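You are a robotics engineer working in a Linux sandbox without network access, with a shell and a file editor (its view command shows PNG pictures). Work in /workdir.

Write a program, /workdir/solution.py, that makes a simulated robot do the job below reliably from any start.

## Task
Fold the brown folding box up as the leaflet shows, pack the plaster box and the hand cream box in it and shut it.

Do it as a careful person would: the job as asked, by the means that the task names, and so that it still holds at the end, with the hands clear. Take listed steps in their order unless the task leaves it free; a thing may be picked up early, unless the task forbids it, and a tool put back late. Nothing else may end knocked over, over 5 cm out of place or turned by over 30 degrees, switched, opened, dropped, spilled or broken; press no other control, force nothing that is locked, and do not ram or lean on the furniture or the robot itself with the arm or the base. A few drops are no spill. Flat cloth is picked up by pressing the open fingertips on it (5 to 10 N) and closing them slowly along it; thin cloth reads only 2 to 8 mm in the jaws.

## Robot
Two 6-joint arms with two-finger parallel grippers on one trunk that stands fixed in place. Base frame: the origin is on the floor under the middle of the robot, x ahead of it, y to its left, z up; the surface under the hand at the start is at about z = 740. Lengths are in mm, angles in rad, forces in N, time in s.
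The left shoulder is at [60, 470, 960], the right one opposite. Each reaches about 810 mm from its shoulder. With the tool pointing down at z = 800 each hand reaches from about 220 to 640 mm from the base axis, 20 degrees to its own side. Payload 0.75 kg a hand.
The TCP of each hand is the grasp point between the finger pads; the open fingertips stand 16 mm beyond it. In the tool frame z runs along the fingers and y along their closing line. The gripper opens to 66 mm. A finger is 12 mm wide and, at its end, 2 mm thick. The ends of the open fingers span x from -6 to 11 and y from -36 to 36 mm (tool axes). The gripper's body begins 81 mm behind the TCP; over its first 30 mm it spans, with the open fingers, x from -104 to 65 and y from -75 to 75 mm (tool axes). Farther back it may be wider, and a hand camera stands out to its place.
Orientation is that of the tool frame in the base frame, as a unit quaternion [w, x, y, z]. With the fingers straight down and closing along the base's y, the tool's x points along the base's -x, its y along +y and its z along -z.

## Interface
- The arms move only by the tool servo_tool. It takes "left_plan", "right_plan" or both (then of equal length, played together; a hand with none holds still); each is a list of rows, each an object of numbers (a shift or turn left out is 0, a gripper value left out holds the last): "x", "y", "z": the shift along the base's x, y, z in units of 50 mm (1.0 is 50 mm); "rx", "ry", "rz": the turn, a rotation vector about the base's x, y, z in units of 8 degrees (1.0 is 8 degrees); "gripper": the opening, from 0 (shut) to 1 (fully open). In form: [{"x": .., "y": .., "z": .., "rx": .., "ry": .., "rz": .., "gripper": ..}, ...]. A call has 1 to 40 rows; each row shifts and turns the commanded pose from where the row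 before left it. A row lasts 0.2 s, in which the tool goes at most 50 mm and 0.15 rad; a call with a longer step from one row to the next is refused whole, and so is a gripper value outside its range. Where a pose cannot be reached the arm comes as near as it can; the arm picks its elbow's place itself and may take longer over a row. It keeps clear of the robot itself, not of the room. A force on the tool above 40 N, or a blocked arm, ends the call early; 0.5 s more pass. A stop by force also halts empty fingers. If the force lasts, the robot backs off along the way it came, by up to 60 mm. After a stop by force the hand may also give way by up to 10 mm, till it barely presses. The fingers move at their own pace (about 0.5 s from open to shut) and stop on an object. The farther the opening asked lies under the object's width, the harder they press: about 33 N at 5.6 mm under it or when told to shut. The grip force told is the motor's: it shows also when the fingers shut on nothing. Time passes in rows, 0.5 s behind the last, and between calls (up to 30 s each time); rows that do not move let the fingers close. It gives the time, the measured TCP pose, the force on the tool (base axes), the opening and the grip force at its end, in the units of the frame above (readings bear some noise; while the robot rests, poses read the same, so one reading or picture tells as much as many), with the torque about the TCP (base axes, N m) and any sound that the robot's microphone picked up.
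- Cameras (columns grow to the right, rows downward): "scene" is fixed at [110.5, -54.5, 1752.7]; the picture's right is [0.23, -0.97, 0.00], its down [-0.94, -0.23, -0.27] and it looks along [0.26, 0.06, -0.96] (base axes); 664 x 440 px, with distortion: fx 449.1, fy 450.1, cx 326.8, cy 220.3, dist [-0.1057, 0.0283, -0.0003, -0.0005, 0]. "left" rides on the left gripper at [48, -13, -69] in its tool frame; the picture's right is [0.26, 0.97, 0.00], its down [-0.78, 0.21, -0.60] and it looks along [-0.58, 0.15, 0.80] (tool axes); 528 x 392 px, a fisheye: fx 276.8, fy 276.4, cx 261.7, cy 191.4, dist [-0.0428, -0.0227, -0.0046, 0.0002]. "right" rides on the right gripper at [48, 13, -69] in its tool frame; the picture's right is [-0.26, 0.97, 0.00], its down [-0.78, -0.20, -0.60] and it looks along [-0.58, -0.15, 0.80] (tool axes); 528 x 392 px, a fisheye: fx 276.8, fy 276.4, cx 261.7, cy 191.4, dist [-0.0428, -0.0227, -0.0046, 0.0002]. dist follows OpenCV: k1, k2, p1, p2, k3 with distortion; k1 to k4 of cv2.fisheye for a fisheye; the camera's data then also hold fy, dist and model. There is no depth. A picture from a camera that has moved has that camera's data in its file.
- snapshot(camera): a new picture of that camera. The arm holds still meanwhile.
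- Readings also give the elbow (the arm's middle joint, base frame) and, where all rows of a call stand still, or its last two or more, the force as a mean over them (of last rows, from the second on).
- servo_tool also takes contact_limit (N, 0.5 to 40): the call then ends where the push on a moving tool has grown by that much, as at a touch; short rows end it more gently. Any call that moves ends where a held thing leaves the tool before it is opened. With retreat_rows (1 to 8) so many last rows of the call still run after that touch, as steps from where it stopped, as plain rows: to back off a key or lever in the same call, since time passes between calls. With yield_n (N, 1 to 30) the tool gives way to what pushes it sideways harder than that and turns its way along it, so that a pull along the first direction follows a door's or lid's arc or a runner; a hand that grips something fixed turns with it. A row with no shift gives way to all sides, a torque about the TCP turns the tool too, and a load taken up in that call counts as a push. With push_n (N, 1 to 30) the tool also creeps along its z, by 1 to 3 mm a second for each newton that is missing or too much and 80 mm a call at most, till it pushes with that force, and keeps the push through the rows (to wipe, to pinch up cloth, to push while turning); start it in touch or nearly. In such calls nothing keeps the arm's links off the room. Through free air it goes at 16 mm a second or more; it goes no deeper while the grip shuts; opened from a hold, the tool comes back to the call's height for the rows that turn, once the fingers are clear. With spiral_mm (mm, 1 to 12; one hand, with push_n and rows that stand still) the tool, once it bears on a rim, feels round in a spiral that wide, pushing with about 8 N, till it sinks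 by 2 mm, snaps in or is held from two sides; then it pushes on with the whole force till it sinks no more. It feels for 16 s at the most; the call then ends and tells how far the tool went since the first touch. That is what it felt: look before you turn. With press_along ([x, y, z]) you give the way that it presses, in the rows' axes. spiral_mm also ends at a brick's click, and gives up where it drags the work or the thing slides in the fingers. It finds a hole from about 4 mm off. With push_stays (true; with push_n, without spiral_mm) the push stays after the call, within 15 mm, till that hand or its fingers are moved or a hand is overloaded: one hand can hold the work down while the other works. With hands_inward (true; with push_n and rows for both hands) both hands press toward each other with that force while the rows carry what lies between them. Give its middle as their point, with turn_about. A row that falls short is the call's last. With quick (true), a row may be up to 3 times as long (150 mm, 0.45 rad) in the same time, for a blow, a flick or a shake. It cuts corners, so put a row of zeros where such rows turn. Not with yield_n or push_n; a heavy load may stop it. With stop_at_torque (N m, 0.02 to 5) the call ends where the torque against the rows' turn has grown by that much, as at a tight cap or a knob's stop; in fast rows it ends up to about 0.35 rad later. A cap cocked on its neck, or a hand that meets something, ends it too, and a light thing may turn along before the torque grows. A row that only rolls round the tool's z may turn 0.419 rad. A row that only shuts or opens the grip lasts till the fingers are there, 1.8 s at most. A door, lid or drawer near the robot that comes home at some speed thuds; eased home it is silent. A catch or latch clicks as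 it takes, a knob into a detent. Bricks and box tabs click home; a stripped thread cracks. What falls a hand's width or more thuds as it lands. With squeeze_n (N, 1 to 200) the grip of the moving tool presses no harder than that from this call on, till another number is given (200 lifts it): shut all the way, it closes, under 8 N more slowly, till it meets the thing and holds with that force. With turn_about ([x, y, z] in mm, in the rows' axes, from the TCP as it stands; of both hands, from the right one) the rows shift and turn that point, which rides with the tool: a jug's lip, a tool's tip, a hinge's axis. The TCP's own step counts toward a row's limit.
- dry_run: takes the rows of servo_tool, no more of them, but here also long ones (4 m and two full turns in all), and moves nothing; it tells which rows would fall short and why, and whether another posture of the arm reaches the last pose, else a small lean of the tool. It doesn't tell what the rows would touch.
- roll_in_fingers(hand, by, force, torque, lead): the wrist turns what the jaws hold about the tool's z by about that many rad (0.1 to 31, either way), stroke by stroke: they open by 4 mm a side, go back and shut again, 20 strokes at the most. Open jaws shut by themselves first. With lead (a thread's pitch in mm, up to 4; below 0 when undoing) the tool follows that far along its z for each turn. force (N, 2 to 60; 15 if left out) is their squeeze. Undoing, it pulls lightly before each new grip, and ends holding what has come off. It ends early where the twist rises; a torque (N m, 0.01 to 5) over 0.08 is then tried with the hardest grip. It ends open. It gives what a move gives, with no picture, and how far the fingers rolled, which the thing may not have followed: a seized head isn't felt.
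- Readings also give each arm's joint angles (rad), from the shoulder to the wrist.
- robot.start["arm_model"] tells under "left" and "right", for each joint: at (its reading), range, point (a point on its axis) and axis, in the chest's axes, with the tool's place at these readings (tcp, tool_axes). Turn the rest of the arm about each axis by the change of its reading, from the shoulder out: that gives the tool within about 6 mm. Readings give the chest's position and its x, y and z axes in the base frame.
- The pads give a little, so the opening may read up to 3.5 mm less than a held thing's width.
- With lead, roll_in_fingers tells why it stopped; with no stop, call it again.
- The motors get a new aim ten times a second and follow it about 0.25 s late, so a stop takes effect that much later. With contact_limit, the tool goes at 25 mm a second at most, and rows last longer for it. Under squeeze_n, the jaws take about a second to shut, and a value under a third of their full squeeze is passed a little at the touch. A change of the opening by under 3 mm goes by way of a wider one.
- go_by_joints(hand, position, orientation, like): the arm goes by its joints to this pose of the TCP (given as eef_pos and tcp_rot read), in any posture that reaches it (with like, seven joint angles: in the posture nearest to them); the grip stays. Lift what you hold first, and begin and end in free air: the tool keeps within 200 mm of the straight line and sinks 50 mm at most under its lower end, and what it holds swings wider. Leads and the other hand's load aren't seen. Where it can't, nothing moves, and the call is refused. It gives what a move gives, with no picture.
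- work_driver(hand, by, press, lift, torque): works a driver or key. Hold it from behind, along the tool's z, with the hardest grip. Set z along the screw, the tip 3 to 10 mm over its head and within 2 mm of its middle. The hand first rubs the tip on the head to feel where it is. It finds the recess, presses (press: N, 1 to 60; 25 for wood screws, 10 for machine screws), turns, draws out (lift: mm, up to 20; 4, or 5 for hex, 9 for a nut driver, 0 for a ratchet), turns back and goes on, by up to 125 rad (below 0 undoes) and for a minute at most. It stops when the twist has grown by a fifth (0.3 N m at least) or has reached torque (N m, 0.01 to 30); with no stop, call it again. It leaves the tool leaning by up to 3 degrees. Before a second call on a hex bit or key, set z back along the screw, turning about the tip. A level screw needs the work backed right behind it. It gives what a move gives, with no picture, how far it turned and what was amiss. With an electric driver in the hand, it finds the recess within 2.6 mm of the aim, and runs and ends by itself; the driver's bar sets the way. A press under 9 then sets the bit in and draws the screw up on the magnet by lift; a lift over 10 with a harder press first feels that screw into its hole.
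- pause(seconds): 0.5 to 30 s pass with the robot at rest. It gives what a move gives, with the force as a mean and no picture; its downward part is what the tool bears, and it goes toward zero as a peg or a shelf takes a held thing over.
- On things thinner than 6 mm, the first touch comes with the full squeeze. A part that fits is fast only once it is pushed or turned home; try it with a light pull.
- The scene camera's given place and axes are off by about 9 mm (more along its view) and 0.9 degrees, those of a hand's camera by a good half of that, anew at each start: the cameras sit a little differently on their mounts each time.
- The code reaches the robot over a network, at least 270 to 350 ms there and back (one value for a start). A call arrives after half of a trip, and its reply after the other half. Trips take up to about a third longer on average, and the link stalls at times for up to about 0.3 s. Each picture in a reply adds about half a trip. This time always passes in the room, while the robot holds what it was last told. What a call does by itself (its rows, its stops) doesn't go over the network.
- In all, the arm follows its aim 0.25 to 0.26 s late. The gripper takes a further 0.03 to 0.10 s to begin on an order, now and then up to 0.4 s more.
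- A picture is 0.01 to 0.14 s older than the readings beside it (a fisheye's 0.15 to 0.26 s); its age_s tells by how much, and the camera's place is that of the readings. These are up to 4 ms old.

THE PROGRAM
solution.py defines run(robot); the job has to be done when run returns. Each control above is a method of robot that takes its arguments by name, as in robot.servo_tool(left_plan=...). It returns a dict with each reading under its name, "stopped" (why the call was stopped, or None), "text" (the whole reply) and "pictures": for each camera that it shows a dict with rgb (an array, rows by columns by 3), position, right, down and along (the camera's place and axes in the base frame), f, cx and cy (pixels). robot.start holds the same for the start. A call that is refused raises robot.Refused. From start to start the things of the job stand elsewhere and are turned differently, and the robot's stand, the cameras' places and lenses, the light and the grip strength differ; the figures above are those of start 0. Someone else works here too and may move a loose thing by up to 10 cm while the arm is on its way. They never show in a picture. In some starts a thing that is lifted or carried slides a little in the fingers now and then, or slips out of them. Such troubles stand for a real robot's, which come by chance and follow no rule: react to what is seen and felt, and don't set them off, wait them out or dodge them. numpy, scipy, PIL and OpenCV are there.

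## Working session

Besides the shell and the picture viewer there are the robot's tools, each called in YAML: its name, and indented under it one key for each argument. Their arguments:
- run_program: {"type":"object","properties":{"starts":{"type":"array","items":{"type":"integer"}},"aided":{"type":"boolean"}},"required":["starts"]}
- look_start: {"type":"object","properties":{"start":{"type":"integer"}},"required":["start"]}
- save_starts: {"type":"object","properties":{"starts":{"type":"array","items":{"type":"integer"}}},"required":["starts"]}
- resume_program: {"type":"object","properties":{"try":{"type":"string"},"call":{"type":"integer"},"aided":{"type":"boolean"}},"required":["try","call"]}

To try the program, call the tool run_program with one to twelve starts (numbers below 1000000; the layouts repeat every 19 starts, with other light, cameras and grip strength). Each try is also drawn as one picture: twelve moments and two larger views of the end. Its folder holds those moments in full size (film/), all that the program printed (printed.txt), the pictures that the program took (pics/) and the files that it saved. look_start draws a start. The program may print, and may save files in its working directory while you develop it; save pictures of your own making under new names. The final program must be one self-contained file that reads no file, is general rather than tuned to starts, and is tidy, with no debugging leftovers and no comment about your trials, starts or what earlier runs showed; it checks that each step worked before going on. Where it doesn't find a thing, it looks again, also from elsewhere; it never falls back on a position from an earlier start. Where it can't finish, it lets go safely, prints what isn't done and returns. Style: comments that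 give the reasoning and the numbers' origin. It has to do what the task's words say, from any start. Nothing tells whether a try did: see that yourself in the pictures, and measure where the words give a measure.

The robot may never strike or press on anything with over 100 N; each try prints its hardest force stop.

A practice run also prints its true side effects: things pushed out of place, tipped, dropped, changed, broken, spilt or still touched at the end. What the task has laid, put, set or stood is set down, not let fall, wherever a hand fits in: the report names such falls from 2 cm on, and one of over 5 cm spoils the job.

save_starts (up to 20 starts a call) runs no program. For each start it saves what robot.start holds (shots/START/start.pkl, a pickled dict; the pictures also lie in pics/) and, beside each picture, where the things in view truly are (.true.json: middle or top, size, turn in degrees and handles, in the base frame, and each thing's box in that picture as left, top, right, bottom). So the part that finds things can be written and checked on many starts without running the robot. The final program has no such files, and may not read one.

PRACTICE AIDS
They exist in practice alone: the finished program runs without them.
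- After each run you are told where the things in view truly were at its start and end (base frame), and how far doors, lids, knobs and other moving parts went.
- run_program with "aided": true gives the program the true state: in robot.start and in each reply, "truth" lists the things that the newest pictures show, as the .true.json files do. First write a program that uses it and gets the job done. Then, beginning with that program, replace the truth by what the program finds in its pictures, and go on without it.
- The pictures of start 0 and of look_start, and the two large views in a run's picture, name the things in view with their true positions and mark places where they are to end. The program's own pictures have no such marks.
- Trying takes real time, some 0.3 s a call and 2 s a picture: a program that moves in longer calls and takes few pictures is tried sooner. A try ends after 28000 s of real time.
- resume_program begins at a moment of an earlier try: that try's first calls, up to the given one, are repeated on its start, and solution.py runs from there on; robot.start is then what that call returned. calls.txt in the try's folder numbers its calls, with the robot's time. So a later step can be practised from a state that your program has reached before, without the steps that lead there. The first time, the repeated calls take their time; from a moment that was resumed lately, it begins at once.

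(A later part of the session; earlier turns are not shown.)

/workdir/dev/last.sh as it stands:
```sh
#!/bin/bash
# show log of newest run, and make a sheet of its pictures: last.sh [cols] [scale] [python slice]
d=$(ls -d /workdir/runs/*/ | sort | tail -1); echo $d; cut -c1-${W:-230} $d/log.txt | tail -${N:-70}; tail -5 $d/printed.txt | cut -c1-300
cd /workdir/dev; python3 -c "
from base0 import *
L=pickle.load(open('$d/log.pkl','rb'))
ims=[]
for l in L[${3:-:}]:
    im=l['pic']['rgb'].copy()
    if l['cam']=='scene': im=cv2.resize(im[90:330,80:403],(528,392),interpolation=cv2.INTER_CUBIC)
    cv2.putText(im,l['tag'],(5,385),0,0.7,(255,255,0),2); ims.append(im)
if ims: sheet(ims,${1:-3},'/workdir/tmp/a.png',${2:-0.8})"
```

```bash
cd /workdir && N=200 W=190 dev/last.sh 3 0.8 | grep -vE "^[0-9]+ (hold|under|pinch|slid) "
```

```text
/workdir/runs/039_start9/
50 50 [ 52.2 109.6   9.8] e [-1.4  2.3 -1.2] F [-3.  2.  1.] w 30.5 [92.5, 47.6] [-0. -2.] 4.0 0
51 100 [40.5 74.1  9.1] e [-3.3  3.7 -1.8] F [-2.  2.  1.] w 30.4 [91.9, 97.8] [-0. -2.] 4.0 0
53 rest [ 47.3 131.6  30.9] e [-4.7  0.8 -2.4] F [-2.  2.  0.] w 44.1 [91.9, 56.7] [-0. -3.] 4.0 0
55 120 [52.7 58.2 29.8] e [-2.4  4.2 -3.3] F [-3.  3.  2.] w 33.0 [91.1, 125.0] [-0. -3.] 4.0 0
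57 held [61.1 46.9 28.1] e [-2.2  2.5 -5. ] F [0. 0. 1.] w 23.4 [91.3, 147.5] [-1. -3.] 4.0 0
58 off [50.5 87.  84.7] e [-1.8  0.9 -3.6] F [-1.  0. -2.] w 39.3 [91.8, 84.4] [-2. -3.] 4.0 0
64 50 [-56.4 110.3   8.5] e [-2.9  3.2 -2.6] F [-2.  3.  2.] w 30.4 [91.1, 46.3] [-0. -1.] 4.0 0
65 100 [-45.7  73.4   7. ] e [-2.1  3.2 -4.1] F [-1.  3.  1.] w 30.3 [91.1, 99.1] [-0. -1.] 4.0 0
67 rest [-51.5 130.9  32.4] e [ 0.5 -0.1 -0.6] F [ 2. -2. -2.] w 44.5 [91.1, 57.6] [-1. -2.] 4.0 0
69 120 [-57.4  58.9  29.2] e [-2.3  4.5 -3.7] F [-1.  3.  1.] w 33.3 [90.0, 123.4] [-1. -2.] 4.0 0
71 held [-65.7  47.2  28.3] e [-2.3  2.7 -4.6] F [-2.  3.  1.] w 22.9 [92.7, 146.9] [-1. -3.] 4.0 0
72 off [-53.6  87.4  85.4] e [-1.3  1.1 -2.6] F [ 0.  0. -2.] w 39.2 [89.2, 87.1] [-1. -3.] 4.0 0
79 50 [ -55.2 -110.6    9.2] e [-1.6 -3.4 -2. ] F [-2. -3.  0.] w 30.4 [89.4, 46.1] [-1. -1.] 4.0 0
80 100 [-44.5 -75.    6.5] e [-0.8 -4.6 -4.7] F [-2. -3.  1.] w 30.3 [89.8, 98.9] [-1. -1.] 4.0 0
82 rest [ -50.7 -129.1   39.4] e [1.3 1.7 6.4] F [ 2.  2. -1.] w 43.9 [89.2, 57.4] [-1. -1.] 4.0 0
84 120 [-55.9 -58.3  27.7] e [-0.8 -4.  -5.2] F [-1. -4.  0.] w 33.5 [88.2, 127.3] [-1. -1.] 4.0 0
86 held [-64.3 -47.5  27.1] e [-0.9 -3.  -5.8] F [-1. -3. -1.] w 22.6 [89.6, 149.0] [-1. -1.] 4.0 0
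87 off [-51.  -84.3  89.4] e [1.3 1.8 1.3] F [-0. -0. -2.] w 39.2 [86.4, 88.5] [-1. -1.] 4.0 0
93 50 [  50.3 -110.5    7.5] e [-3.2 -3.3 -3.4] F [-3. -3.  2.] w 30.2 [92.0, 51.2] [-0. -1.] 4.0 0
94 100 [ 41.6 -73.9   5.9] e [-2.2 -3.5 -5. ] F [-3. -3.  3.] w 30.3 [91.9, 98.7] [-0. -1.] 4.0 0
96 rest [  47.8 -131.9   28. ] e [-4.2 -1.1 -5.2] F [-4. -3.  2.] w 44.4 [91.5, 57.5] [-0. -1.] 4.0 0
98 120 [ 55.4 -57.   25.7] e [ 0.3 -2.8 -7.4] F [-4. -5.  2.] w 32.8 [92.0, 126.5] [-0. -1.] 4.0 0
100 held [ 63.3 -47.9  23.7] e [-0.  -3.5 -9.4] F [-2. -3.  1.] w 22.9 [91.9, 147.3] [-2. -1.] 4.0 0
101 off [ 52.9 -83.4  85.9] e [ 0.6  2.8 -2.2] F [ 1. -0. -1.] w 39.0 [87.9, 87.0] [-2. -1.] 4.0 0
107 LOOK {'near side': 86.4, 'near front ear': 88.4, 'near back ear': 87.0, 'far side': 87.9, 'far front ear': 87.0, 'far back ear': 84.3, 'x': 382.0, 'y': 62.7, 'yaw': 3.9}
107 MARK ears
109 push [  -6.1 -187.7    1.4] e [-5.3 -1.3  1. ] F [ -3. -12.  14.] w 66.1 [0.1, 0.2, 0.0, 88.4, 87.0, 86.4, 87.9] [-0. -2.] 4.0 0
110 half [  -6.5 -182.2   29.5] e [-6.1 -0.1 -1.1] F [ -1. -10.  -0.] w 66.1 [5.6, 10.3, 9.7, 88.4, 87.0, 86.4, 87.9] [-0. -2.] 4.0 0
111 pried [  -6.7 -166.1   56.8] e [-6.6  3.7 -1.5] F [ 2. -6. -0.] w 66.1 [14.1, 22.9, 14.4, 88.4, 87.0, 86.4, 87.9] [-0. -2.] 4.0 0
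112 rest [  -4.9 -185.7   51.6] e [-5.2 -2.2 -3.8] F [ 4.  3. -1.] w 66.1 [0.1, 5.6, -0.7, 88.4, 86.9, 86.4, 87.9] [-0. -2.] 4.0 0
114 up [ -6.2 -83.1  87.7] e [-6.2 -2.8 -8.9] F [-2. -6.  1.] w 20.2 [78.3, 15.7, 6.1, 88.4, 88.5, 86.4, 87.9] [-0. -2.] 4.0 0
115 LOOK {'front wall': 78.5, 'wall top': 15.6, 'inner wall': 6.0, 'near side': 86.4, 'near front ear': 88.4, 'near back ear': 87.0, 'far side': 87.9, 'far front ear': 88.5, 'far back ear': 
115 MARK front
116 behind [  -5.5 -184.1   43.3] e [-5.6 -5.1 -5.7] F [0. 1. 2.] w 10.2 [38.1, 8.6, 1.3, 88.4, 87.0, 86.4, 87.9] [-0. -1.] 4.0 0
117 0 [ -4.5 -87.8  81.8] e [ -4.5  -5.8 -12.2] F [-4. -4.  1.] w 9.8 [79.5, 12.8, 4.1, 88.4, 88.6, 86.4, 87.9] [-0. -1.] 4.0 0
118 30 [ -2.1 -63.7  77.6] e [ -2.2  -8.8 -11.1] F [-4. -9.  3.] w 23.8 [90.5, 24.9, 10.3, 90.4, 90.1, 86.4, 87.9] [-0. -1.] 4.0 0
119 60 [ -0.4 -47.3  68.8] e [-0.6 -6.3 -6. ] F [-1. -3.  6.] w 41.3 [90.5, 56.9, 12.2, 92.6, 91.3, 86.5, 87.9] [-0. -1.] 4.0 0
121 90 [ -0.9 -40.9  50.4] e [-1.1 -4.9 -5.4] F [ 2. -1.  6.] w 52.4 [90.5, 90.6, 11.0, 93.7, 91.4, 89.4, 89.3] [-0. -1.] 4.0 0
122 110 [ -1.5 -41.4  40.3] e [-1.7 -3.1 -2.6] F [ 2. -0.  6.] w 47.8 [87.9, 97.5, 22.4, 90.1, 89.8, 90.2, 90.1] [-0. -1.] 4.0 0
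124 130 [ -6.5 -45.4  26.1] e [-6.4 -0.5 -5.5] F [-4. -2.  6.] w 36.1 [88.5, 97.1, 44.9, 89.9, 89.8, 90.2, 90.2] [-0. -1.] 4.0 0
125    ! stopped in row 2 (right hand): the held thing left the tool; the commanded pose is now the measured one
125 EXC Trouble('stopped in row 2 (right hand): the held thing left the tool; the commanded pose is now the measured one') ['<lambda>:4', 'main:13', 'roll:60', 'push:235', 'follow:225']
```

```bash
cd /workdir && ls . src dev && cat solution.py && cat dev/exp_head.txt && cat dev/last.sh && cat dev/harness.py
```

```text
.:
dev
pics
runs
shots
solution.py
src
start0
tmp

dev:
__pycache__
base0.py
core0.py
exp_head.txt
exp_main.py
exp_side.py
harness.py
kin0.py
last.sh
lay.py
plot.py
steps0.py
steps1.py
steps2.py
t1.py
t10.py
t2.py
t3.py
t4.py
t5.py
t6.py
t7.py
t8.py
t9.py
vis0.py

src:
__pycache__
a_geometry.py
b_arm.py
c_box.py
import sys; sys.path.insert(0,'/workdir/dev')
from steps2 import *
def run(robot):
    s=Spy(robot); s.guard(lambda:main(s))
def main(spy):
    s=spy.load('038_start9',44); L,R=s.arms
    for k in (1,-1):
        s.move(L,s.at((k*100,110,90),s.face(L))); s.up(R,25); s.hold(R,k*18,-25,66,22,16,25); s.take(); s.ear(k,1)
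    s.up(R)
    for k in (-1,1):
        s.move(R,s.at((k*100,-110,90),s.face(R))); z=90 if k<0 else 25; s.up(L,z); s.hold(L,k*18,15,66,15,14,z); s.take(); s.ear(k,-1)
    s.move(R,s.at((0,-190,100),tool(0))); s.up(L,25); s.hold(L,0,15,66,15,14,25); s.look('right','scene'); spy.mark(s,'ears')
    s.front(); s.look('right'); spy.mark(s,'front'); s.roll(); s.look('right','scene'); spy.mark(s,'rolled')
    s=Job(spy); L,R=s.arms
    s.look(); s.slide((376,64)); s.look(); s.move(L,s.at((-80,100,100),s.face(L))); s.hold(R,20,5,66,22,20); s.look()
    s.side(-1); s.take(); s.move(L,s.at((0,130,110),s.face(L)),s.at((100,100,100),s.face(L))); s.up(R,25); s.hold(R,-20,5,66,22,20,25); s.take(); spy.mark(s,'near')
    s.side(1); spy.mark(s,'sides')
#!/bin/bash
# show log of newest run, and make a sheet of its pictures: last.sh [cols] [scale] [python slice]
d=$(ls -d /workdir/runs/*/ | sort | tail -1); echo $d; cut -c1-${W:-230} $d/log.txt | tail -${N:-70}; tail -5 $d/printed.txt | cut -c1-300
cd /workdir/dev; python3 -c "
from base0 import *
L=pickle.load(open('$d/log.pkl','rb'))
ims=[]
for l in L[${3:-:}]:
    im=l['pic']['rgb'].copy()
    if l['cam']=='scene': im=cv2.resize(im[90:330,80:403],(528,392),interpolation=cv2.INTER_CUBIC)
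    cv2.putText(im,l['tag'],(5,385),0,0.7,(255,255,0),2); ims.append(im)
if ims: sheet(ims,${1:-3},'/workdir/tmp/a.png',${2:-0.8})"
"""dev wrapper: logs calls, keeps truth, saves pictures and resumable states"""
import sys,pickle,io,traceback; sys.path[:0]=['/workdir/src','/workdir/dev']
import numpy as np
from kin0 import boxpose
from vis0 import TRUE
np.set_printoptions(precision=1,suppress=True,linewidth=200)
class Spy:
    def __init__(s,robot,n=0): s.r=robot; s.start=robot.start; s.Refused=robot.Refused; s.n=n; s.out=open('log.txt','w'); s.log=[]; s.truth={}; s.tag=''; s.last={}; s.states={}
    def p(s,*a): print(s.n,*a,file=s.out,flush=True)
    def __getattr__(s,name):
        if name.startswith('__'): raise AttributeError(name)
        def f(**kw):
            s.n+=1; r=getattr(s.r,name)(**kw); s.truth={t['name'].replace('brown folding ',''):t for t in r.get('truth') or []}
            if 'left_eef_pos' in r: s.last={k:v for k,v in r.items() if k not in('pictures','truth')}
            extra=[l for l in r['text'].split('\n') if not l.startswith(('clock','left_','right_','chest','left joints','right joints','taken','stops so far'))]
            if extra: s.p('   !',' | '.join(extra)[:200])
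            if name=='snapshot': s.log.append(dict(n=s.n,cam=kw['camera'],tag=f'{s.n} {s.tag}',pic=dict(r['pictures'][kw['camera']]),truth=r.get('truth'),read=s.last))
            return r
        return f
    def angles(s,m=0.4): return {k:s.truth['box '+v]['now'] for k,v in TRUE.items() if 'box '+v in s.truth and abs(s.truth['box '+v]['now'])>m}
    def save(s): pickle.dump(s.log,open('log.pkl','wb'))
    def mark(s,job,name):
        f=io.BytesIO(); P=pickle.Pickler(f); P.persistent_id=lambda o:'spy' if o is s else None; P.dump(job); open(f'state{s.n}.pkl','wb').write(f.getvalue()); s.p('MARK',name); s.tag=name
    def load(s,run,n):
        U=pickle.Unpickler(open(f'/workdir/runs/{run}/state{n}.pkl','rb')); U.persistent_load=lambda i:s; s.n=n; return U.load()
    def guard(s,fn):
        try: fn()
        except Exception as e: s.p('EXC',repr(e),[f'{t.name}:{t.lineno}' for t in traceback.extract_tb(e.__traceback__)][1:])
        finally: s.save()
```

```bash
cd /workdir && cat src/a_geometry.py src/b_arm.py src/c_box.py
```

```text
"""Fold the brown box as the leaflet shows, pack the two goods in it and shut it.

Lengths are in mm and forces in N. Joint angles are in rad, all other angles in degrees.
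"""
import itertools
from collections import namedtuple

import cv2
import numpy as np
from scipy.optimize import least_squares
from scipy.spatial.transform import Rotation

TABLE = 740.0


class Trouble(Exception):
    """A step did not go as planned."""


class OutOfReach(Trouble):
    """A pose lies beyond what an arm can do."""


# ---------------------------------------------------------------- geometry

def sind(a):
    return np.sin(np.radians(a))


def cosd(a):
    return np.cos(np.radians(a))


def unit(v):
    return np.asarray(v, float) / (np.linalg.norm(v, axis=-1, keepdims=True) + 1e-9)


def turn(vector):
    return cv2.Rodrigues(np.asarray(vector, float))[0]


def turn_vector(matrix):
    return Rotation.from_matrix(matrix).as_rotvec()


def rot_x(a):
    return turn([np.radians(a), 0, 0])


def rot_y(a):
    return turn([0, np.radians(a), 0])


def rot_z(a):
    return turn([0, 0, np.radians(a)])


def tool(yaw, lean=0, toward=0):
    """Fingers down, then leaned so that they point toward the azimuth given.

    At yaw 0 they close along y and the camera is on the -x side.
    """
    return rot_z(toward) @ rot_y(-lean) @ rot_z(yaw - toward) @ np.diag([-1.0, 1, -1])
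from a_geometry import *
# ---------------------------------------------------------------- arms

# Link lengths and joint ranges as robot.start["arm_model"] gives them.
UPPER_ARM = np.array([59.55, 0, 300])
FOREARM = 300.0
HAND = 199.7
JOINT_LOW = np.array([-3.05, -1.81, 0.04, -3.05, -1.83, -3.05])
JOINT_HIGH = np.array([3.05, 1.22, 3.10, 3.05, 2.19, 3.05])
TIP = np.array([0, 0, 16.0])
JAW = 66.0
# How far the joints give under load, in N mm per rad.
STIFFNESS = np.array([180, 240, 240, 30, 150, 10]) * 1000.0

# A point of a path: place between the fingertips, tool axes, opening, force to exert.
Point = namedtuple("Point", "place axes opening force", defaults=(None,) * 4)


class Arm:
    """One arm, commanded by where its fingertips truly are.

    The readings are off by an offset in each joint, which calibration finds. Friction makes a
    joint trail its command by a band of play, so the command is made to lead by that band.
    """

    def __init__(self, name, reading):
        self.name = name
        self.side = 1 if name == "left" else -1
        self.shoulder = np.array([60, 470 * self.side, 960.0])
        self.offsets = np.zeros(6)
        self.mount_error = np.zeros(6)
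        self.reading = reading
        self.opening = min(self.width(), JAW)
        self.friction = 1.0
        # Covariance of the command's place and turn and of the friction, see learn().
        self.doubt = np.diag([0] * 6 + [0.15 ** 2])
        self.restart()

    def restart(self):
        """Take the measured pose for the commanded one, as at the start or after a stop."""
        self.command = self.read_pose()
        self.goal = Point(*self.pose(), self.opening, np.zeros(3))
        self.lead = np.zeros(6)
        self.doubt = np.diag([8.0 ** 2] * 3 + [0.02 ** 2] * 3 + [self.doubt[6, 6]])

    def forward(self, q):
        """The TCP, the tool's axes, and a point on and the direction of each joint's axis."""
        spin = -self.side
        waist = turn([0, 0, spin * q[0]])
        upper = waist @ turn([0, q[1], 0])
        fore = upper @ turn([0, q[2], 0])
        rolled = fore @ turn([0, 0, spin * q[3]])
        axes = rolled @ turn([0, q[4], 0]) @ turn([0, 0, spin * q[5]])
        elbow = self.shoulder + upper @ UPPER_ARM
        wrist = elbow + fore[:, 2] * FOREARM
        pivots = np.array([self.shoulder, self.shoulder, elbow, wrist, wrist, wrist])
        lines = np.array([spin * waist[:, 2], waist[:, 1], waist[:, 1],
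                          spin * fore[:, 2], rolled[:, 1], spin * axes[:, 2]])
        return wrist + axes[:, 2] * HAND, axes, pivots, lines

    def inverse(self, tcp, axes):
        """Joint angles, elbow up, for a pose of the TCP."""
        wrist = tcp - axes[:, 2] * HAND - self.shoulder
        d, a, b = np.linalg.norm(wrist), np.linalg.norm(UPPER_ARM), FOREARM
        d = min(d, a + b - 0.01)
        azimuth = np.arctan2(wrist[1], wrist[0])
        polar = np.arctan2(np.hypot(wrist[0], wrist[1]), wrist[2])
        upper = (polar - np.arccos((a * a + d * d - b * b) / (2 * a * d))
                 - np.arctan2(UPPER_ARM[0], UPPER_ARM[2]))
        fore = polar + np.arccos((b * b + d * d - a * a) / (2 * b * d))
        m = (turn([0, 0, azimuth]) @ turn([0, fore, 0])).T @ axes
        spin = -self.side
        return np.array([spin * azimuth, upper, fore - upper, spin * np.arctan2(m[1, 2], m[0, 2]),
                         np.arccos(m[2, 2]), spin * np.arctan2(m[2, 1], -m[2, 0])])

    def read_pose(self):
        w, x, y, z = self.reading[self.name + "_tcp_rot"]
        return (np.array(self.reading[self.name + "_eef_pos"], float),
                Rotation.from_quat([x, y, z, w]).as_matrix())

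    def read_joints(self):
        return self.inverse(*self.read_pose())

    def width(self):
        return self.reading[self.name + "_width"]

    def force(self):
        return np.array(self.reading[self.name + "_contact_force"], float)

    def pose(self):
        tcp, axes = self.forward(self.read_joints() + self.offsets)[:2]
        return tcp + axes @ TIP, axes

    def joints_for(self, point):
        """What the joints have to read for the fingertips to be at this point."""
        q = self.inverse(point.place - point.axes @ TIP, point.axes) - self.offsets
        aim = q + self.give(q, point.force)
        # Under 0.35 rad the elbow is so nearly straight that the arm cannot be steered.
        if min(q[2], aim[2]) < 0.35 or np.any(aim - self.play(q) < JOINT_LOW + 0.01) \
                or np.any(aim + self.play(q) > JOINT_HIGH - 0.01):
            raise OutOfReach(f"the {self.name} hand cannot reach {point.place.round()}")
        return q

    def path(self, *points, step=30):
        """One point for each row along straight lines. What a point leaves out stays as it is."""
        last, out = self.goal, []
        for point in points:
            point = Point(*(old if new is None else new for old, new in zip(last, point)))
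            q0, q1 = self.joints_for(last), self.joints_for(point)
            swing = turn_vector(point.axes @ last.axes.T)
            # The shortest turn may lead the wrist past its stop, so long ones go by the joints.
            by_joints = abs(q1[5] - q0[5]) > 1.2
            angle = np.abs(q1 - q0)[[0, 3, 4, 5]].sum() if by_joints else np.linalg.norm(swing)
            count = int(np.ceil(max(np.linalg.norm(point.place - last.place) / step, angle / 0.11,
                                    np.linalg.norm(point.force - last.force) / 4, 1)))
            for t in np.arange(1, count + 1) / count:
                axes = (self.forward(q0 + (q1 - q0) * t + self.offsets)[1] if by_joints
                        else turn(swing * t) @ last.axes)
                between = Point(*(old + (new - old) * t for old, new in zip(last, point)))
                out.append(between._replace(axes=axes))
            last = point
        return out

    def give(self, q, force):
        """How far the joints bend when the fingertips exert this force."""
        tcp, axes, pivots, lines = self.forward(q)
        return np.cross(lines, tcp + axes @ TIP - pivots) @ force / STIFFNESS

    def play(self, q):
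        """Half the friction band. The shoulder's grows with the weight that it holds out."""
        out = np.linalg.norm((self.forward(q)[2][3] - self.shoulder)[:2])
        return np.radians([0.145, (0.3 + 0.0018 * out) * self.friction, 0.25, 0.09, 0.165, 0.2])

    def rows(self, path):
        """The rows of servo_tool for a path."""
        def solve(point):
            q = self.inverse(point.place - point.axes @ TIP, point.axes) - self.offsets
            return q, self.give(q, point.force)

        before, bent_before = self.read_joints(), solve(self.goal)[1]
        self.expected, self.slid = self.read_joints(), np.zeros(6)
        rows = []
        for point in path:
            q, bent = solve(point)
            play = self.play(q)
            # The lead crosses the band within the first millimetre or two of a new direction.
            self.lead = np.clip(self.lead + 12 * (q - before) + 3 * (bent - bent_before),
                                -play, play)
            before, bent_before = q, bent
            aim = q + bent + self.lead
            slide = np.clip(self.expected, aim - play, aim + play) - self.expected
            self.slid = np.where(slide * self.slid < 0, 0, self.slid) + slide
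            self.expected += slide
            tcp, axes = self.forward(aim)[:2]
            shift, swing = tcp - self.command[0], turn_vector(axes @ self.command[1].T)
            shift *= 49.5 / max(49.5, np.linalg.norm(shift))
            swing *= 0.148 / max(0.148, np.linalg.norm(swing))
            self.command = (self.command[0] + shift, turn(swing) @ self.command[1])
            row = dict(zip(("x", "y", "z", "rx", "ry", "rz"),
                           np.r_[shift / 50, np.degrees(swing) / 8].tolist()))
            if abs(point.opening - self.opening) > 1e-6:
                self.opening = point.opening
                row["gripper"] = float(np.clip(point.opening / JAW, 0, 1))
            rows.append(row)
        self.goal = path[-1]
        return rows

    def learn(self):
        """After a move through free air, correct what is believed of command and friction.

        The commanded pose is never told, so a Kalman filter infers it from the joints' misses.
        """
        q = self.read_joints()
        tcp, axes, pivots, lines = self.forward(q)
        moved = np.abs(self.slid) > np.radians(0.5)
        jacobian = np.c_[np.cross(lines, tcp - pivots), lines @ axes].T
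        effect = np.c_[np.linalg.pinv(jacobian),
                       -np.eye(6)[1] * np.sign(self.slid) * self.play(q)][moved]
        self.doubt += np.diag([0.2 ** 2] * 3 + [0.0003 ** 2] * 3 + [0.01 ** 2])
        noise = np.radians(0.15) ** 2 * np.eye(moved.sum())
        gain = self.doubt @ effect.T @ np.linalg.inv(effect @ self.doubt @ effect.T + noise)
        change = gain @ (q - self.expected)[moved]
        self.doubt -= gain @ effect @ self.doubt
        self.command = (self.command[0] + change[:3], self.command[1] @ turn(change[3:6]))
        self.friction += change[6]


class Body:
    """Both arms and the calls that move them."""

    def __init__(self, robot):
        self.robot = robot
        reading = robot.pause(seconds=0.5)
        self.left, self.right = Arm("left", reading), Arm("right", reading)
        self.arms = (self.left, self.right)
        self.heard = ""

    def call(self, name, **arguments):
        try:
            reply = getattr(self.robot, name)(**arguments)
        except self.robot.Refused as refusal:
            for arm in self.arms:
                arm.restart()
            raise Trouble(f"a call was refused: {refusal}")
        if "left_eef_pos" in reply:
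            self.left.reading = self.right.reading = reply
        self.heard += reply["text"]
        return reply

    def wait(self, seconds):
        self.call("pause", seconds=seconds)

    def follow(self, paths, touching=False, **options):
        """Play a path for one arm or for both. A stop of any kind is a Trouble."""
        length = max(len(path) for path in paths.values())
        for first in range(0, length, 40):
            plans = {arm.name + "_plan":
                     arm.rows((path + path[-1:] * (length - len(path)))[first:first + 40])
                     for arm, path in paths.items()}
            reply = self.call("servo_tool", **plans, **options)
            if reply["stopped"] or "out of reach" in reply["text"]:
                for arm in self.arms:
                    if arm in paths or arm.name in (reply["stopped"] or ""):
                        arm.restart()
                raise Trouble(reply["stopped"] or "a move fell short")
            if not touching:
                for arm in paths:
                    arm.learn()

    def move(self, arm, *points, step=30):
        self.follow({arm: arm.path(*points, step=step)})

    def push(self, arm, *points, step=4, **options):
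        """A slow move in touch with something."""
        self.follow({arm: arm.path(*points, step=step)}, touching=True, **options)
from b_arm import *
# ---------------------------------------------------------------- the box

# The blank as the hand cameras measure it. Its own axes: origin in the middle of the floor,
# X across, Y toward the lid, Z up from the table.
CARD = 3.0
HALF_X, HALF_Y = 86.5, 76.5
WALL = 53.0
EAR_Y = 73.2
LID, LID_X, WING = 143.5, 82.3, 44.7

Panel = namedtuple("Panel", "parent hinge axis outline")


def cut_blank():
    """The panels, parents first. Each outline begins and ends on the panel's hinge."""
    def across(parent, way, half):
        outline = half + [(-x, y) for x, y in reversed(half)]
        return Panel(parent, (0, half[0][1]), (way, 0), np.array(outline))

    panels = {
        "floor": across(None, 1, [(86.5, -76.5), (86.5, 76.5)]),
        "front wall": across("floor", -1, [(87.5, -76.5), (87.5, -129.5)]),
        "wall top": across("front wall", -1, [(85, -129.5), (85, -136.5)]),
        "inner wall": across("wall top", -1, [(84.5, -136.5), (81.5, -186.5), (65, -186.5),
                                              (63, -189.5), (32, -189.5), (30, -186.5)]),
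        "back wall": across("floor", 1, [(85, 76.5), (85, 129.5)]),
        "lid": across("back wall", 1, [(82.3, 129.5), (82.3, 273)]),
        "flap": across("lid", 1, [(77, 273), (65, 318)]),
    }
    for name, k in (("near", -1), ("far", 1)):
        side = [(86.5, -73.2), (139.5, -73.2), (139.5, 73.2), (86.5, 73.2)]
        ear = [(90, 73.2), (90, 132.5), (126.5, 132.5), (138, 113), (138, 73.2)]
        wing = [(82.3, 136), (94, 141), (106, 152), (118, 169), (127, 188), (127, 249), (82.3, 265)]
        panels[name + " side"] = Panel("floor", (k * 86.5, 0), (0, -k), np.array(side) * (k, 1))
        for end, e in ((" front ear", -1), (" back ear", 1)):
            panels[name + end] = Panel(name + " side", (0, e * 73.2), (e, 0),
                                       np.array(ear) * (k, e))
        panels[name + " wing"] = Panel("lid", (k * 82.3, 0), (0, -k), np.array(wing) * (k, 1))
    return panels


PANELS = cut_blank()
HINGES = list(PANELS)[1:]
SIDE_NAME = {-1: "near", 1: "far"}


class Box:
    """What is known of the box: where it lies and how far each crease is folded."""

    def __init__(self, x, y, yaw):
        self.state = dict.fromkeys(HINGES, 0.0) | {"x": x, "y": y, "yaw": yaw}

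    def axes(self):
        return rot_z(self.state["yaw"])

    def to_base(self, place):
        return np.asarray(place, float) @ self.axes().T + [self.state["x"], self.state["y"], TABLE]

    def from_base(self, place):
        return (place - self.to_base([0, 0, 0])) @ self.axes()

    def frames(self):
        """For each panel the turn and shift that take its flat middle plane to the base frame."""
        frames = {"floor": (self.axes(), self.to_base([0, 0, CARD / 2]))}
        for name in HINGES:
            panel = PANELS[name]
            fold = turn(np.r_[panel.axis, 0] * np.radians(self.state[name]))
            hinge = np.r_[panel.hinge, 0]
            axes, shift = frames[panel.parent]
            frames[name] = (axes @ fold, shift + axes @ (hinge - fold @ hinge))
        return frames
```

```bash
cd /workdir && cat dev/steps1.py dev/steps2.py
```

```text
from harness import *
from c_box import *
NAMES={'front':'front wall','top':'wall top','inner':'inner wall','back':'back wall','lid':'lid','flap':'flap'}
for a,b in (('L','near'),('R','far')): NAMES|={'side'+a:b+' side','fear'+a:b+' front ear','bear'+a:b+' back ear','wing'+a:b+' wing'}
class Job(Body):
    def __init__(s,robot):
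        super().__init__(robot); s.box=Box(0,0,0)
        s.left.offsets=np.radians([1.17,.68,-.8,-3.67,.99,.28]); s.right.offsets=np.radians([-.66,-.48,.3,2.87,-.56,1.49])
        for a in s.arms: a.restart()
    def look(s,*cams):
        T={}
        for c in cams or ('scene',): s.call('snapshot',camera=c); T.update(s.robot.truth)
        s.take(T); s.robot.p('LOOK',{k:round(float(v),1) for k,v in s.box.state.items() if abs(v)>.5})
    def take(s,T=None):
        T=T or s.robot.truth
        if 'box' in T: c0,R0=boxpose(T); s.box.state|=dict(x=c0[0],y=c0[1]+1.5,yaw=np.degrees(turn_vector(R0)[2]))
        s.box.state|={NAMES[k]:T['box '+v]['now'] for k,v in TRUE.items() if 'box '+v in T}
    def at(s,p,Q,out=None,w=JAW,f=(0,0,0)):
        side=0 if out is None else np.sign(np.dot(out,Q[:,1])); R=s.box.axes()@Q; s.off=np.array([3,side*w/2,0])
        return Point(s.box.to_base(p)-R@s.off,R,w,s.box.axes()@f)
    def face(s,a,lean=15): return tool(90*a.side,lean,-90*a.side)
    def pad(s,a): p,R=a.pose(); return s.box.from_base(p+R@s.off)
    def show(s,a,tag,*names):
        A=s.robot.angles(-1); bx=s.robot.truth.get('box')
        s.robot.p(tag,s.pad(a),'e',s.box.axes().T@(a.pose()[0]-a.goal.place),'F',(s.box.axes().T@a.force()).round(),'w',a.width(),[A.get(k) for k in names],*((s.box.from_base(bx['centre'])[:2].round(),bx['yaw'],bx['tilt']) if bx else ()))
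    def up(s,a,z=90): p=a.goal.place.copy(); p[2]=TABLE+z; s.move(a,Point(force=np.zeros(3)),Point(p))
    def hold(s,a,x,y,w=JAW,lean=15,f=14,z=90):
        Q=s.face(a,lean); s.move(a,s.at((x,y,z),Q,w=w),s.at((x,y,14),Q,w=w))
        s.push(a,s.at((x,y,3),Q,w=w),s.at((x,y,3),Q,w=w,f=(0,0,-f))); s.show(a,'hold')
    def slide(s,c=(384,20)):
        a=s.left; Q=s.face(a,10); s.hold(a,0,50,lean=10,f=10); st=dict(s.box.state); way=[]; d=np.r_[c[0]-st['x'],c[1]-st['y'],0]
        for t in np.linspace(0,1.05,6): s.box.state|=dict(x=st['x']+d[0]*t,y=st['y']+d[1]*t,yaw=st['yaw']*(1-t)); way.append(s.at((0,50,4),Q,f=(0,0,-10)+5*unit(d)))
        s.push(a,*way,step=8); s.show(a,'slid'); s.up(a)
    def side(s,k,Y=28):
        a=s.left; name='side'+'LR'[k>0]; Q=lambda l:rot_y(k*l)@s.face(a,15); out=(k,0,0)
        def at(t,r,fr=0,ft=0,fz=0,l=8,dz=0): return s.at((k*(86.5+r*cosd(t)),Y,1.3+r*sind(t)+dz),Q(l),out,f=(-k*(fr*cosd(t)+ft*sind(t)),0,-fr*sind(t)+ft*cosd(t)+fz))
        s.move(a,at(0,59,dz=80),at(0,59,dz=10))
        for n in range(3):
            s.push(a,at(0,59),at(0,59,fz=-3),at(0,53,8,fz=-3),step=3); s.show(a,'push',name)
            for t in (5,10,20,30,40): s.push(a,at(t,53,7,min(3,t/4)),step=3); s.show(a,t,name)
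            s.move(a,at(35,62),at(0,62,dz=4),step=10); s.show(a,'rest',name)
            r=s.robot.angles().get(name,0); d=53*sind(r)-5
            if r>12: break
        else: raise Trouble('no lift')
        def under(t):
            e=np.array([53*cosd(t)+1.5*sind(t)-d*sind(12),53*sind(t)-1.5*cosd(t)-d*cosd(12)]); return at(np.degrees(np.arctan2(e[1],e[0])),np.hypot(*e),np.interp(t,[30,60],[5,0]),min(4,t/10))
        s.push(a,*[under(t) for t in np.linspace(r,75,6)]); s.show(a,'under',name)
        s.push(a,*[at(t,40,0,5,l=np.interp(t,[90,131],[8,5])) for t in (85,100,110,120,131)]); s.show(a,'over',name)
        s.wait(8); s.show(a,'held',name)
        s.move(a,at(100,45,l=5),at(90,90,l=5),step=10); s.show(a,'off',name)
    def ear(s,k,e):
        a=s.left if e>0 else s.right; sn='side'+'LR'[k>0]; name='fb'[e>0]+'ear'+'LR'[k>0]; Q=s.face(a,12); z=30; x0=86.5+z*cosd(s.box.state[NAMES[sn]])
        def at(t,r=36,dz=0,w=JAW): return s.at((k*(x0-r*sind(t)),e*(73.2+r*cosd(t)),z+dz),Q,(-k,0,0),w)
        s.move(a,at(-40,48,50),at(-40,48))
        for t in (0,30,60,90,120):
            s.push(a,at(t-15),at(t),step=6); s.show(a,t,sn,name)
        s.push(a,at(135,w=40),at(150,w=23),at(168,w=10)); s.show(a,'pinch',sn,name)
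        s.wait(8); s.show(a,'held',sn,name)
        s.move(a,at(150,w=33),at(130,dz=25),at(130,dz=55),step=8); s.show(a,'off',sn,name)
from steps1 import *
import steps1
UP=np.array([0,0,1.])
class Job(steps1.Job):
    def arc(s,h,u,Q0,l0=8):
        h=np.r_[h,0.]; u=np.r_[u,0.]
        def at(t,r,fr=0,ft=0,fz=0,l=l0,dz=0,w=JAW,finger=1):
            rad=u*cosd(t)+UP*sind(t); tan=UP*cosd(t)-u*sind(t)
            return s.at(h+r*rad+UP*(.5+dz),turn(np.cross(UP,u)*np.radians(l))@Q0,u*finger,w,-fr*rad+ft*tan+fz*UP)
        return at
    def braced(s,a,*pts,step=3,share=.65):
        o=s.left if a is s.right else s.right; path=a.path(*pts,step=step); fz=o.goal.force[2]
        s.follow({a:path,o:[o.goal._replace(force=np.r_[-share*p.force[:2],fz]) for p in path]},touching=True)
    def pry(s,a,at,W,N,T,top,*names):
        s.move(a,at(0,W+6,dz=80),at(0,W+6,dz=10))
        s.braced(a,at(0,W+6),at(0,W+6,fz=-2),at(0,W,4,fz=-2),at(0,W,N,fz=-2)); s.show(a,'push',*names)
        s.braced(a,*[at(t,W,N,T) for t in np.linspace(4,top/2,3)],step=W/15); s.show(a,'half',*names)
        s.braced(a,*[at(t,W,N,T) for t in np.linspace(top/2,top,4)],step=W/15); s.show(a,'pried',*names)
        s.braced(a,at(top,W,0,0),at(top-5,W+10),step=10); s.show(a,'rest',*names)
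    def side(s,k,Yp=28,Y=50,name=None,X=86.5,W=53,top=158,hold=8):
        a=s.left; name=name or 'side'+'LR'[k>0]; at=s.arc((k*X,Y),(k,0),s.face(a,15))
        s.pry(a,s.arc((k*X,Yp),(k,0),s.face(a,3),5),W,14,5,40,name); s.take(); r0=s.robot.angles().get(name,0)
        if r0<10: raise Trouble('no lift')
        if X>85: s.up(s.right,15); s.hold(s.right,-20*k,-25,66,22,16,15); s.take()
        d=min(W*sind(r0)-4,14)
        def under(t,f=1):
            e=np.array([W*cosd(t)+1.5*sind(t)-d*sind(12),1+W*sind(t)-1.5*cosd(t)-d*cosd(12)]); return at(np.degrees(np.arctan2(e[1],e[0])),np.hypot(*e)+(1-f)*7,f*np.interp(t,[10,30,60],[8,6,0]),f*min(4,(t-r0)/3))
        s.braced(a,under(r0,0),under(r0)); s.braced(a,*[under(t) for t in np.linspace(r0,75,9)],step=4); s.show(a,'under',name)
        s.braced(a,*[at(t,W-13,0,np.interp(t,[130,160],[5,12]),l=np.interp(t,[90,131,160],[8,5,0]),dz=1) for t in np.linspace(85,top-4,6)],step=4); s.show(a,'over',name)
        goal=a.goal.place
        for i in range(3):
            e=(goal-a.pose()[0])*UP
            if e[2]<-1: s.push(a,Point(a.goal.place+e)); s.show(a,'more',name,'fearL','fearR')
        s.wait(hold); s.show(a,'held',name)
        s.braced(a,at(100,W-8,l=5),at(90,90,l=5),step=10); s.show(a,'off',name)
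    def ear(s,k,e):
        a=s.left if e>0 else s.right; sn='side'+'LR'[k>0]; name='fb'[e>0]+'ear'+'LR'[k>0]; Q=s.face(a,18); z=33; x0=88
        def at(t,r=36,dz=0,w=10,back=0): return s.at((k*(x0-r*sind(t)+back),e*(73.2+r*cosd(t)),z+dz),Q,(-k,0,0),w)
        def low(t,w,r=45,dz=0): return s.at((k*(x0-r*sind(t)),e*(73.2+r*cosd(t)+5),11+dz),Q,(k,0,0),w)
        s.move(a,low(-50,66,60,70),low(-50,66,60))
        s.push(a,low(0,66),low(25,50),low(50,30),step=8); s.show(a,50,sn,name)
        s.push(a,low(75,30),low(100,30),step=8); s.show(a,100,sn,name); s.wait(5)
        s.move(a,low(70,30),low(35,30,62),at(32,68,w=44),step=15); s.show(a,'rest',sn,name)
        s.push(a,at(105,38,w=44),step=10); s.push(a,at(106,38,w=37),at(120,38,w=33),step=30); s.show(a,120,sn,name)
        s.push(a,at(132,w=28,back=-2),at(143,w=23,back=-3),step=30); s.show(a,'pinch',sn,name)
        s.wait(8); s.show(a,'held',sn,name)
        s.move(a,at(125,w=32,back=-3),at(100,38,w=39),at(75,38,w=39),at(70,38,dz=55,w=39),step=20); s.show(a,'off',sn,name)

    def front(s):
        a=s.right; N=('front','top','inner','fearL','fearR','sideL','sideR'); at=s.arc((0,-76.5),(0,-1),tool(0),5); W=110
        s.pry(a,at,W,9,3,32,*N); r0=s.robot.angles().get('front',0)
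        s.braced(a,at(2,W+8,l=15),at(2,W+8,l=15,w=20),at(r0-7,W,6,l=15,w=20),step=10)
        s.braced(a,*[at(t-7*cosd(t),W-14*sind(t)*sind(t),6*cosd(t)**2,3,l=15,w=20) for t in np.linspace(r0,88,9)],step=6); s.show(a,'up',*N)
    def roll(s):
        a=s.right; N=('front','top','inner','fearL','fearR','sideL','sideR')
        def at(t,w,r=38,l=15,dy=0,dz=0): return s.at((0,-74+r*sind(t)+dy,56+r*cosd(t)+dz),rot_x(l)@tool(0),(0,1,0),w)
        s.move(a,at(0,20,dy=-50,dz=10),at(0,20,dy=-50,dz=40),at(0,10,dy=-105,dz=40),at(0,10,dy=-105,dz=-45),step=15); s.show(a,'behind',*N)
        s.push(a,at(0,10,dy=-45,dz=-15),at(0,10,dy=-8),step=6); s.show(a,0,*N)
        for t,w in ((30,25),(60,42),(90,52),(110,48),(130,36),(150,24),(170,12),(175,0)):
            s.push(a,at(t,w,l=np.interp(t,[110,150],[15,0])),step=8); s.show(a,t,*N)
            if t in (60,110): s.call('snapshot',camera='right')
        s.wait(3); s.move(a,at(160,30,l=0),at(160,30,l=0,dz=80),step=10); s.show(a,'off',*N)
```

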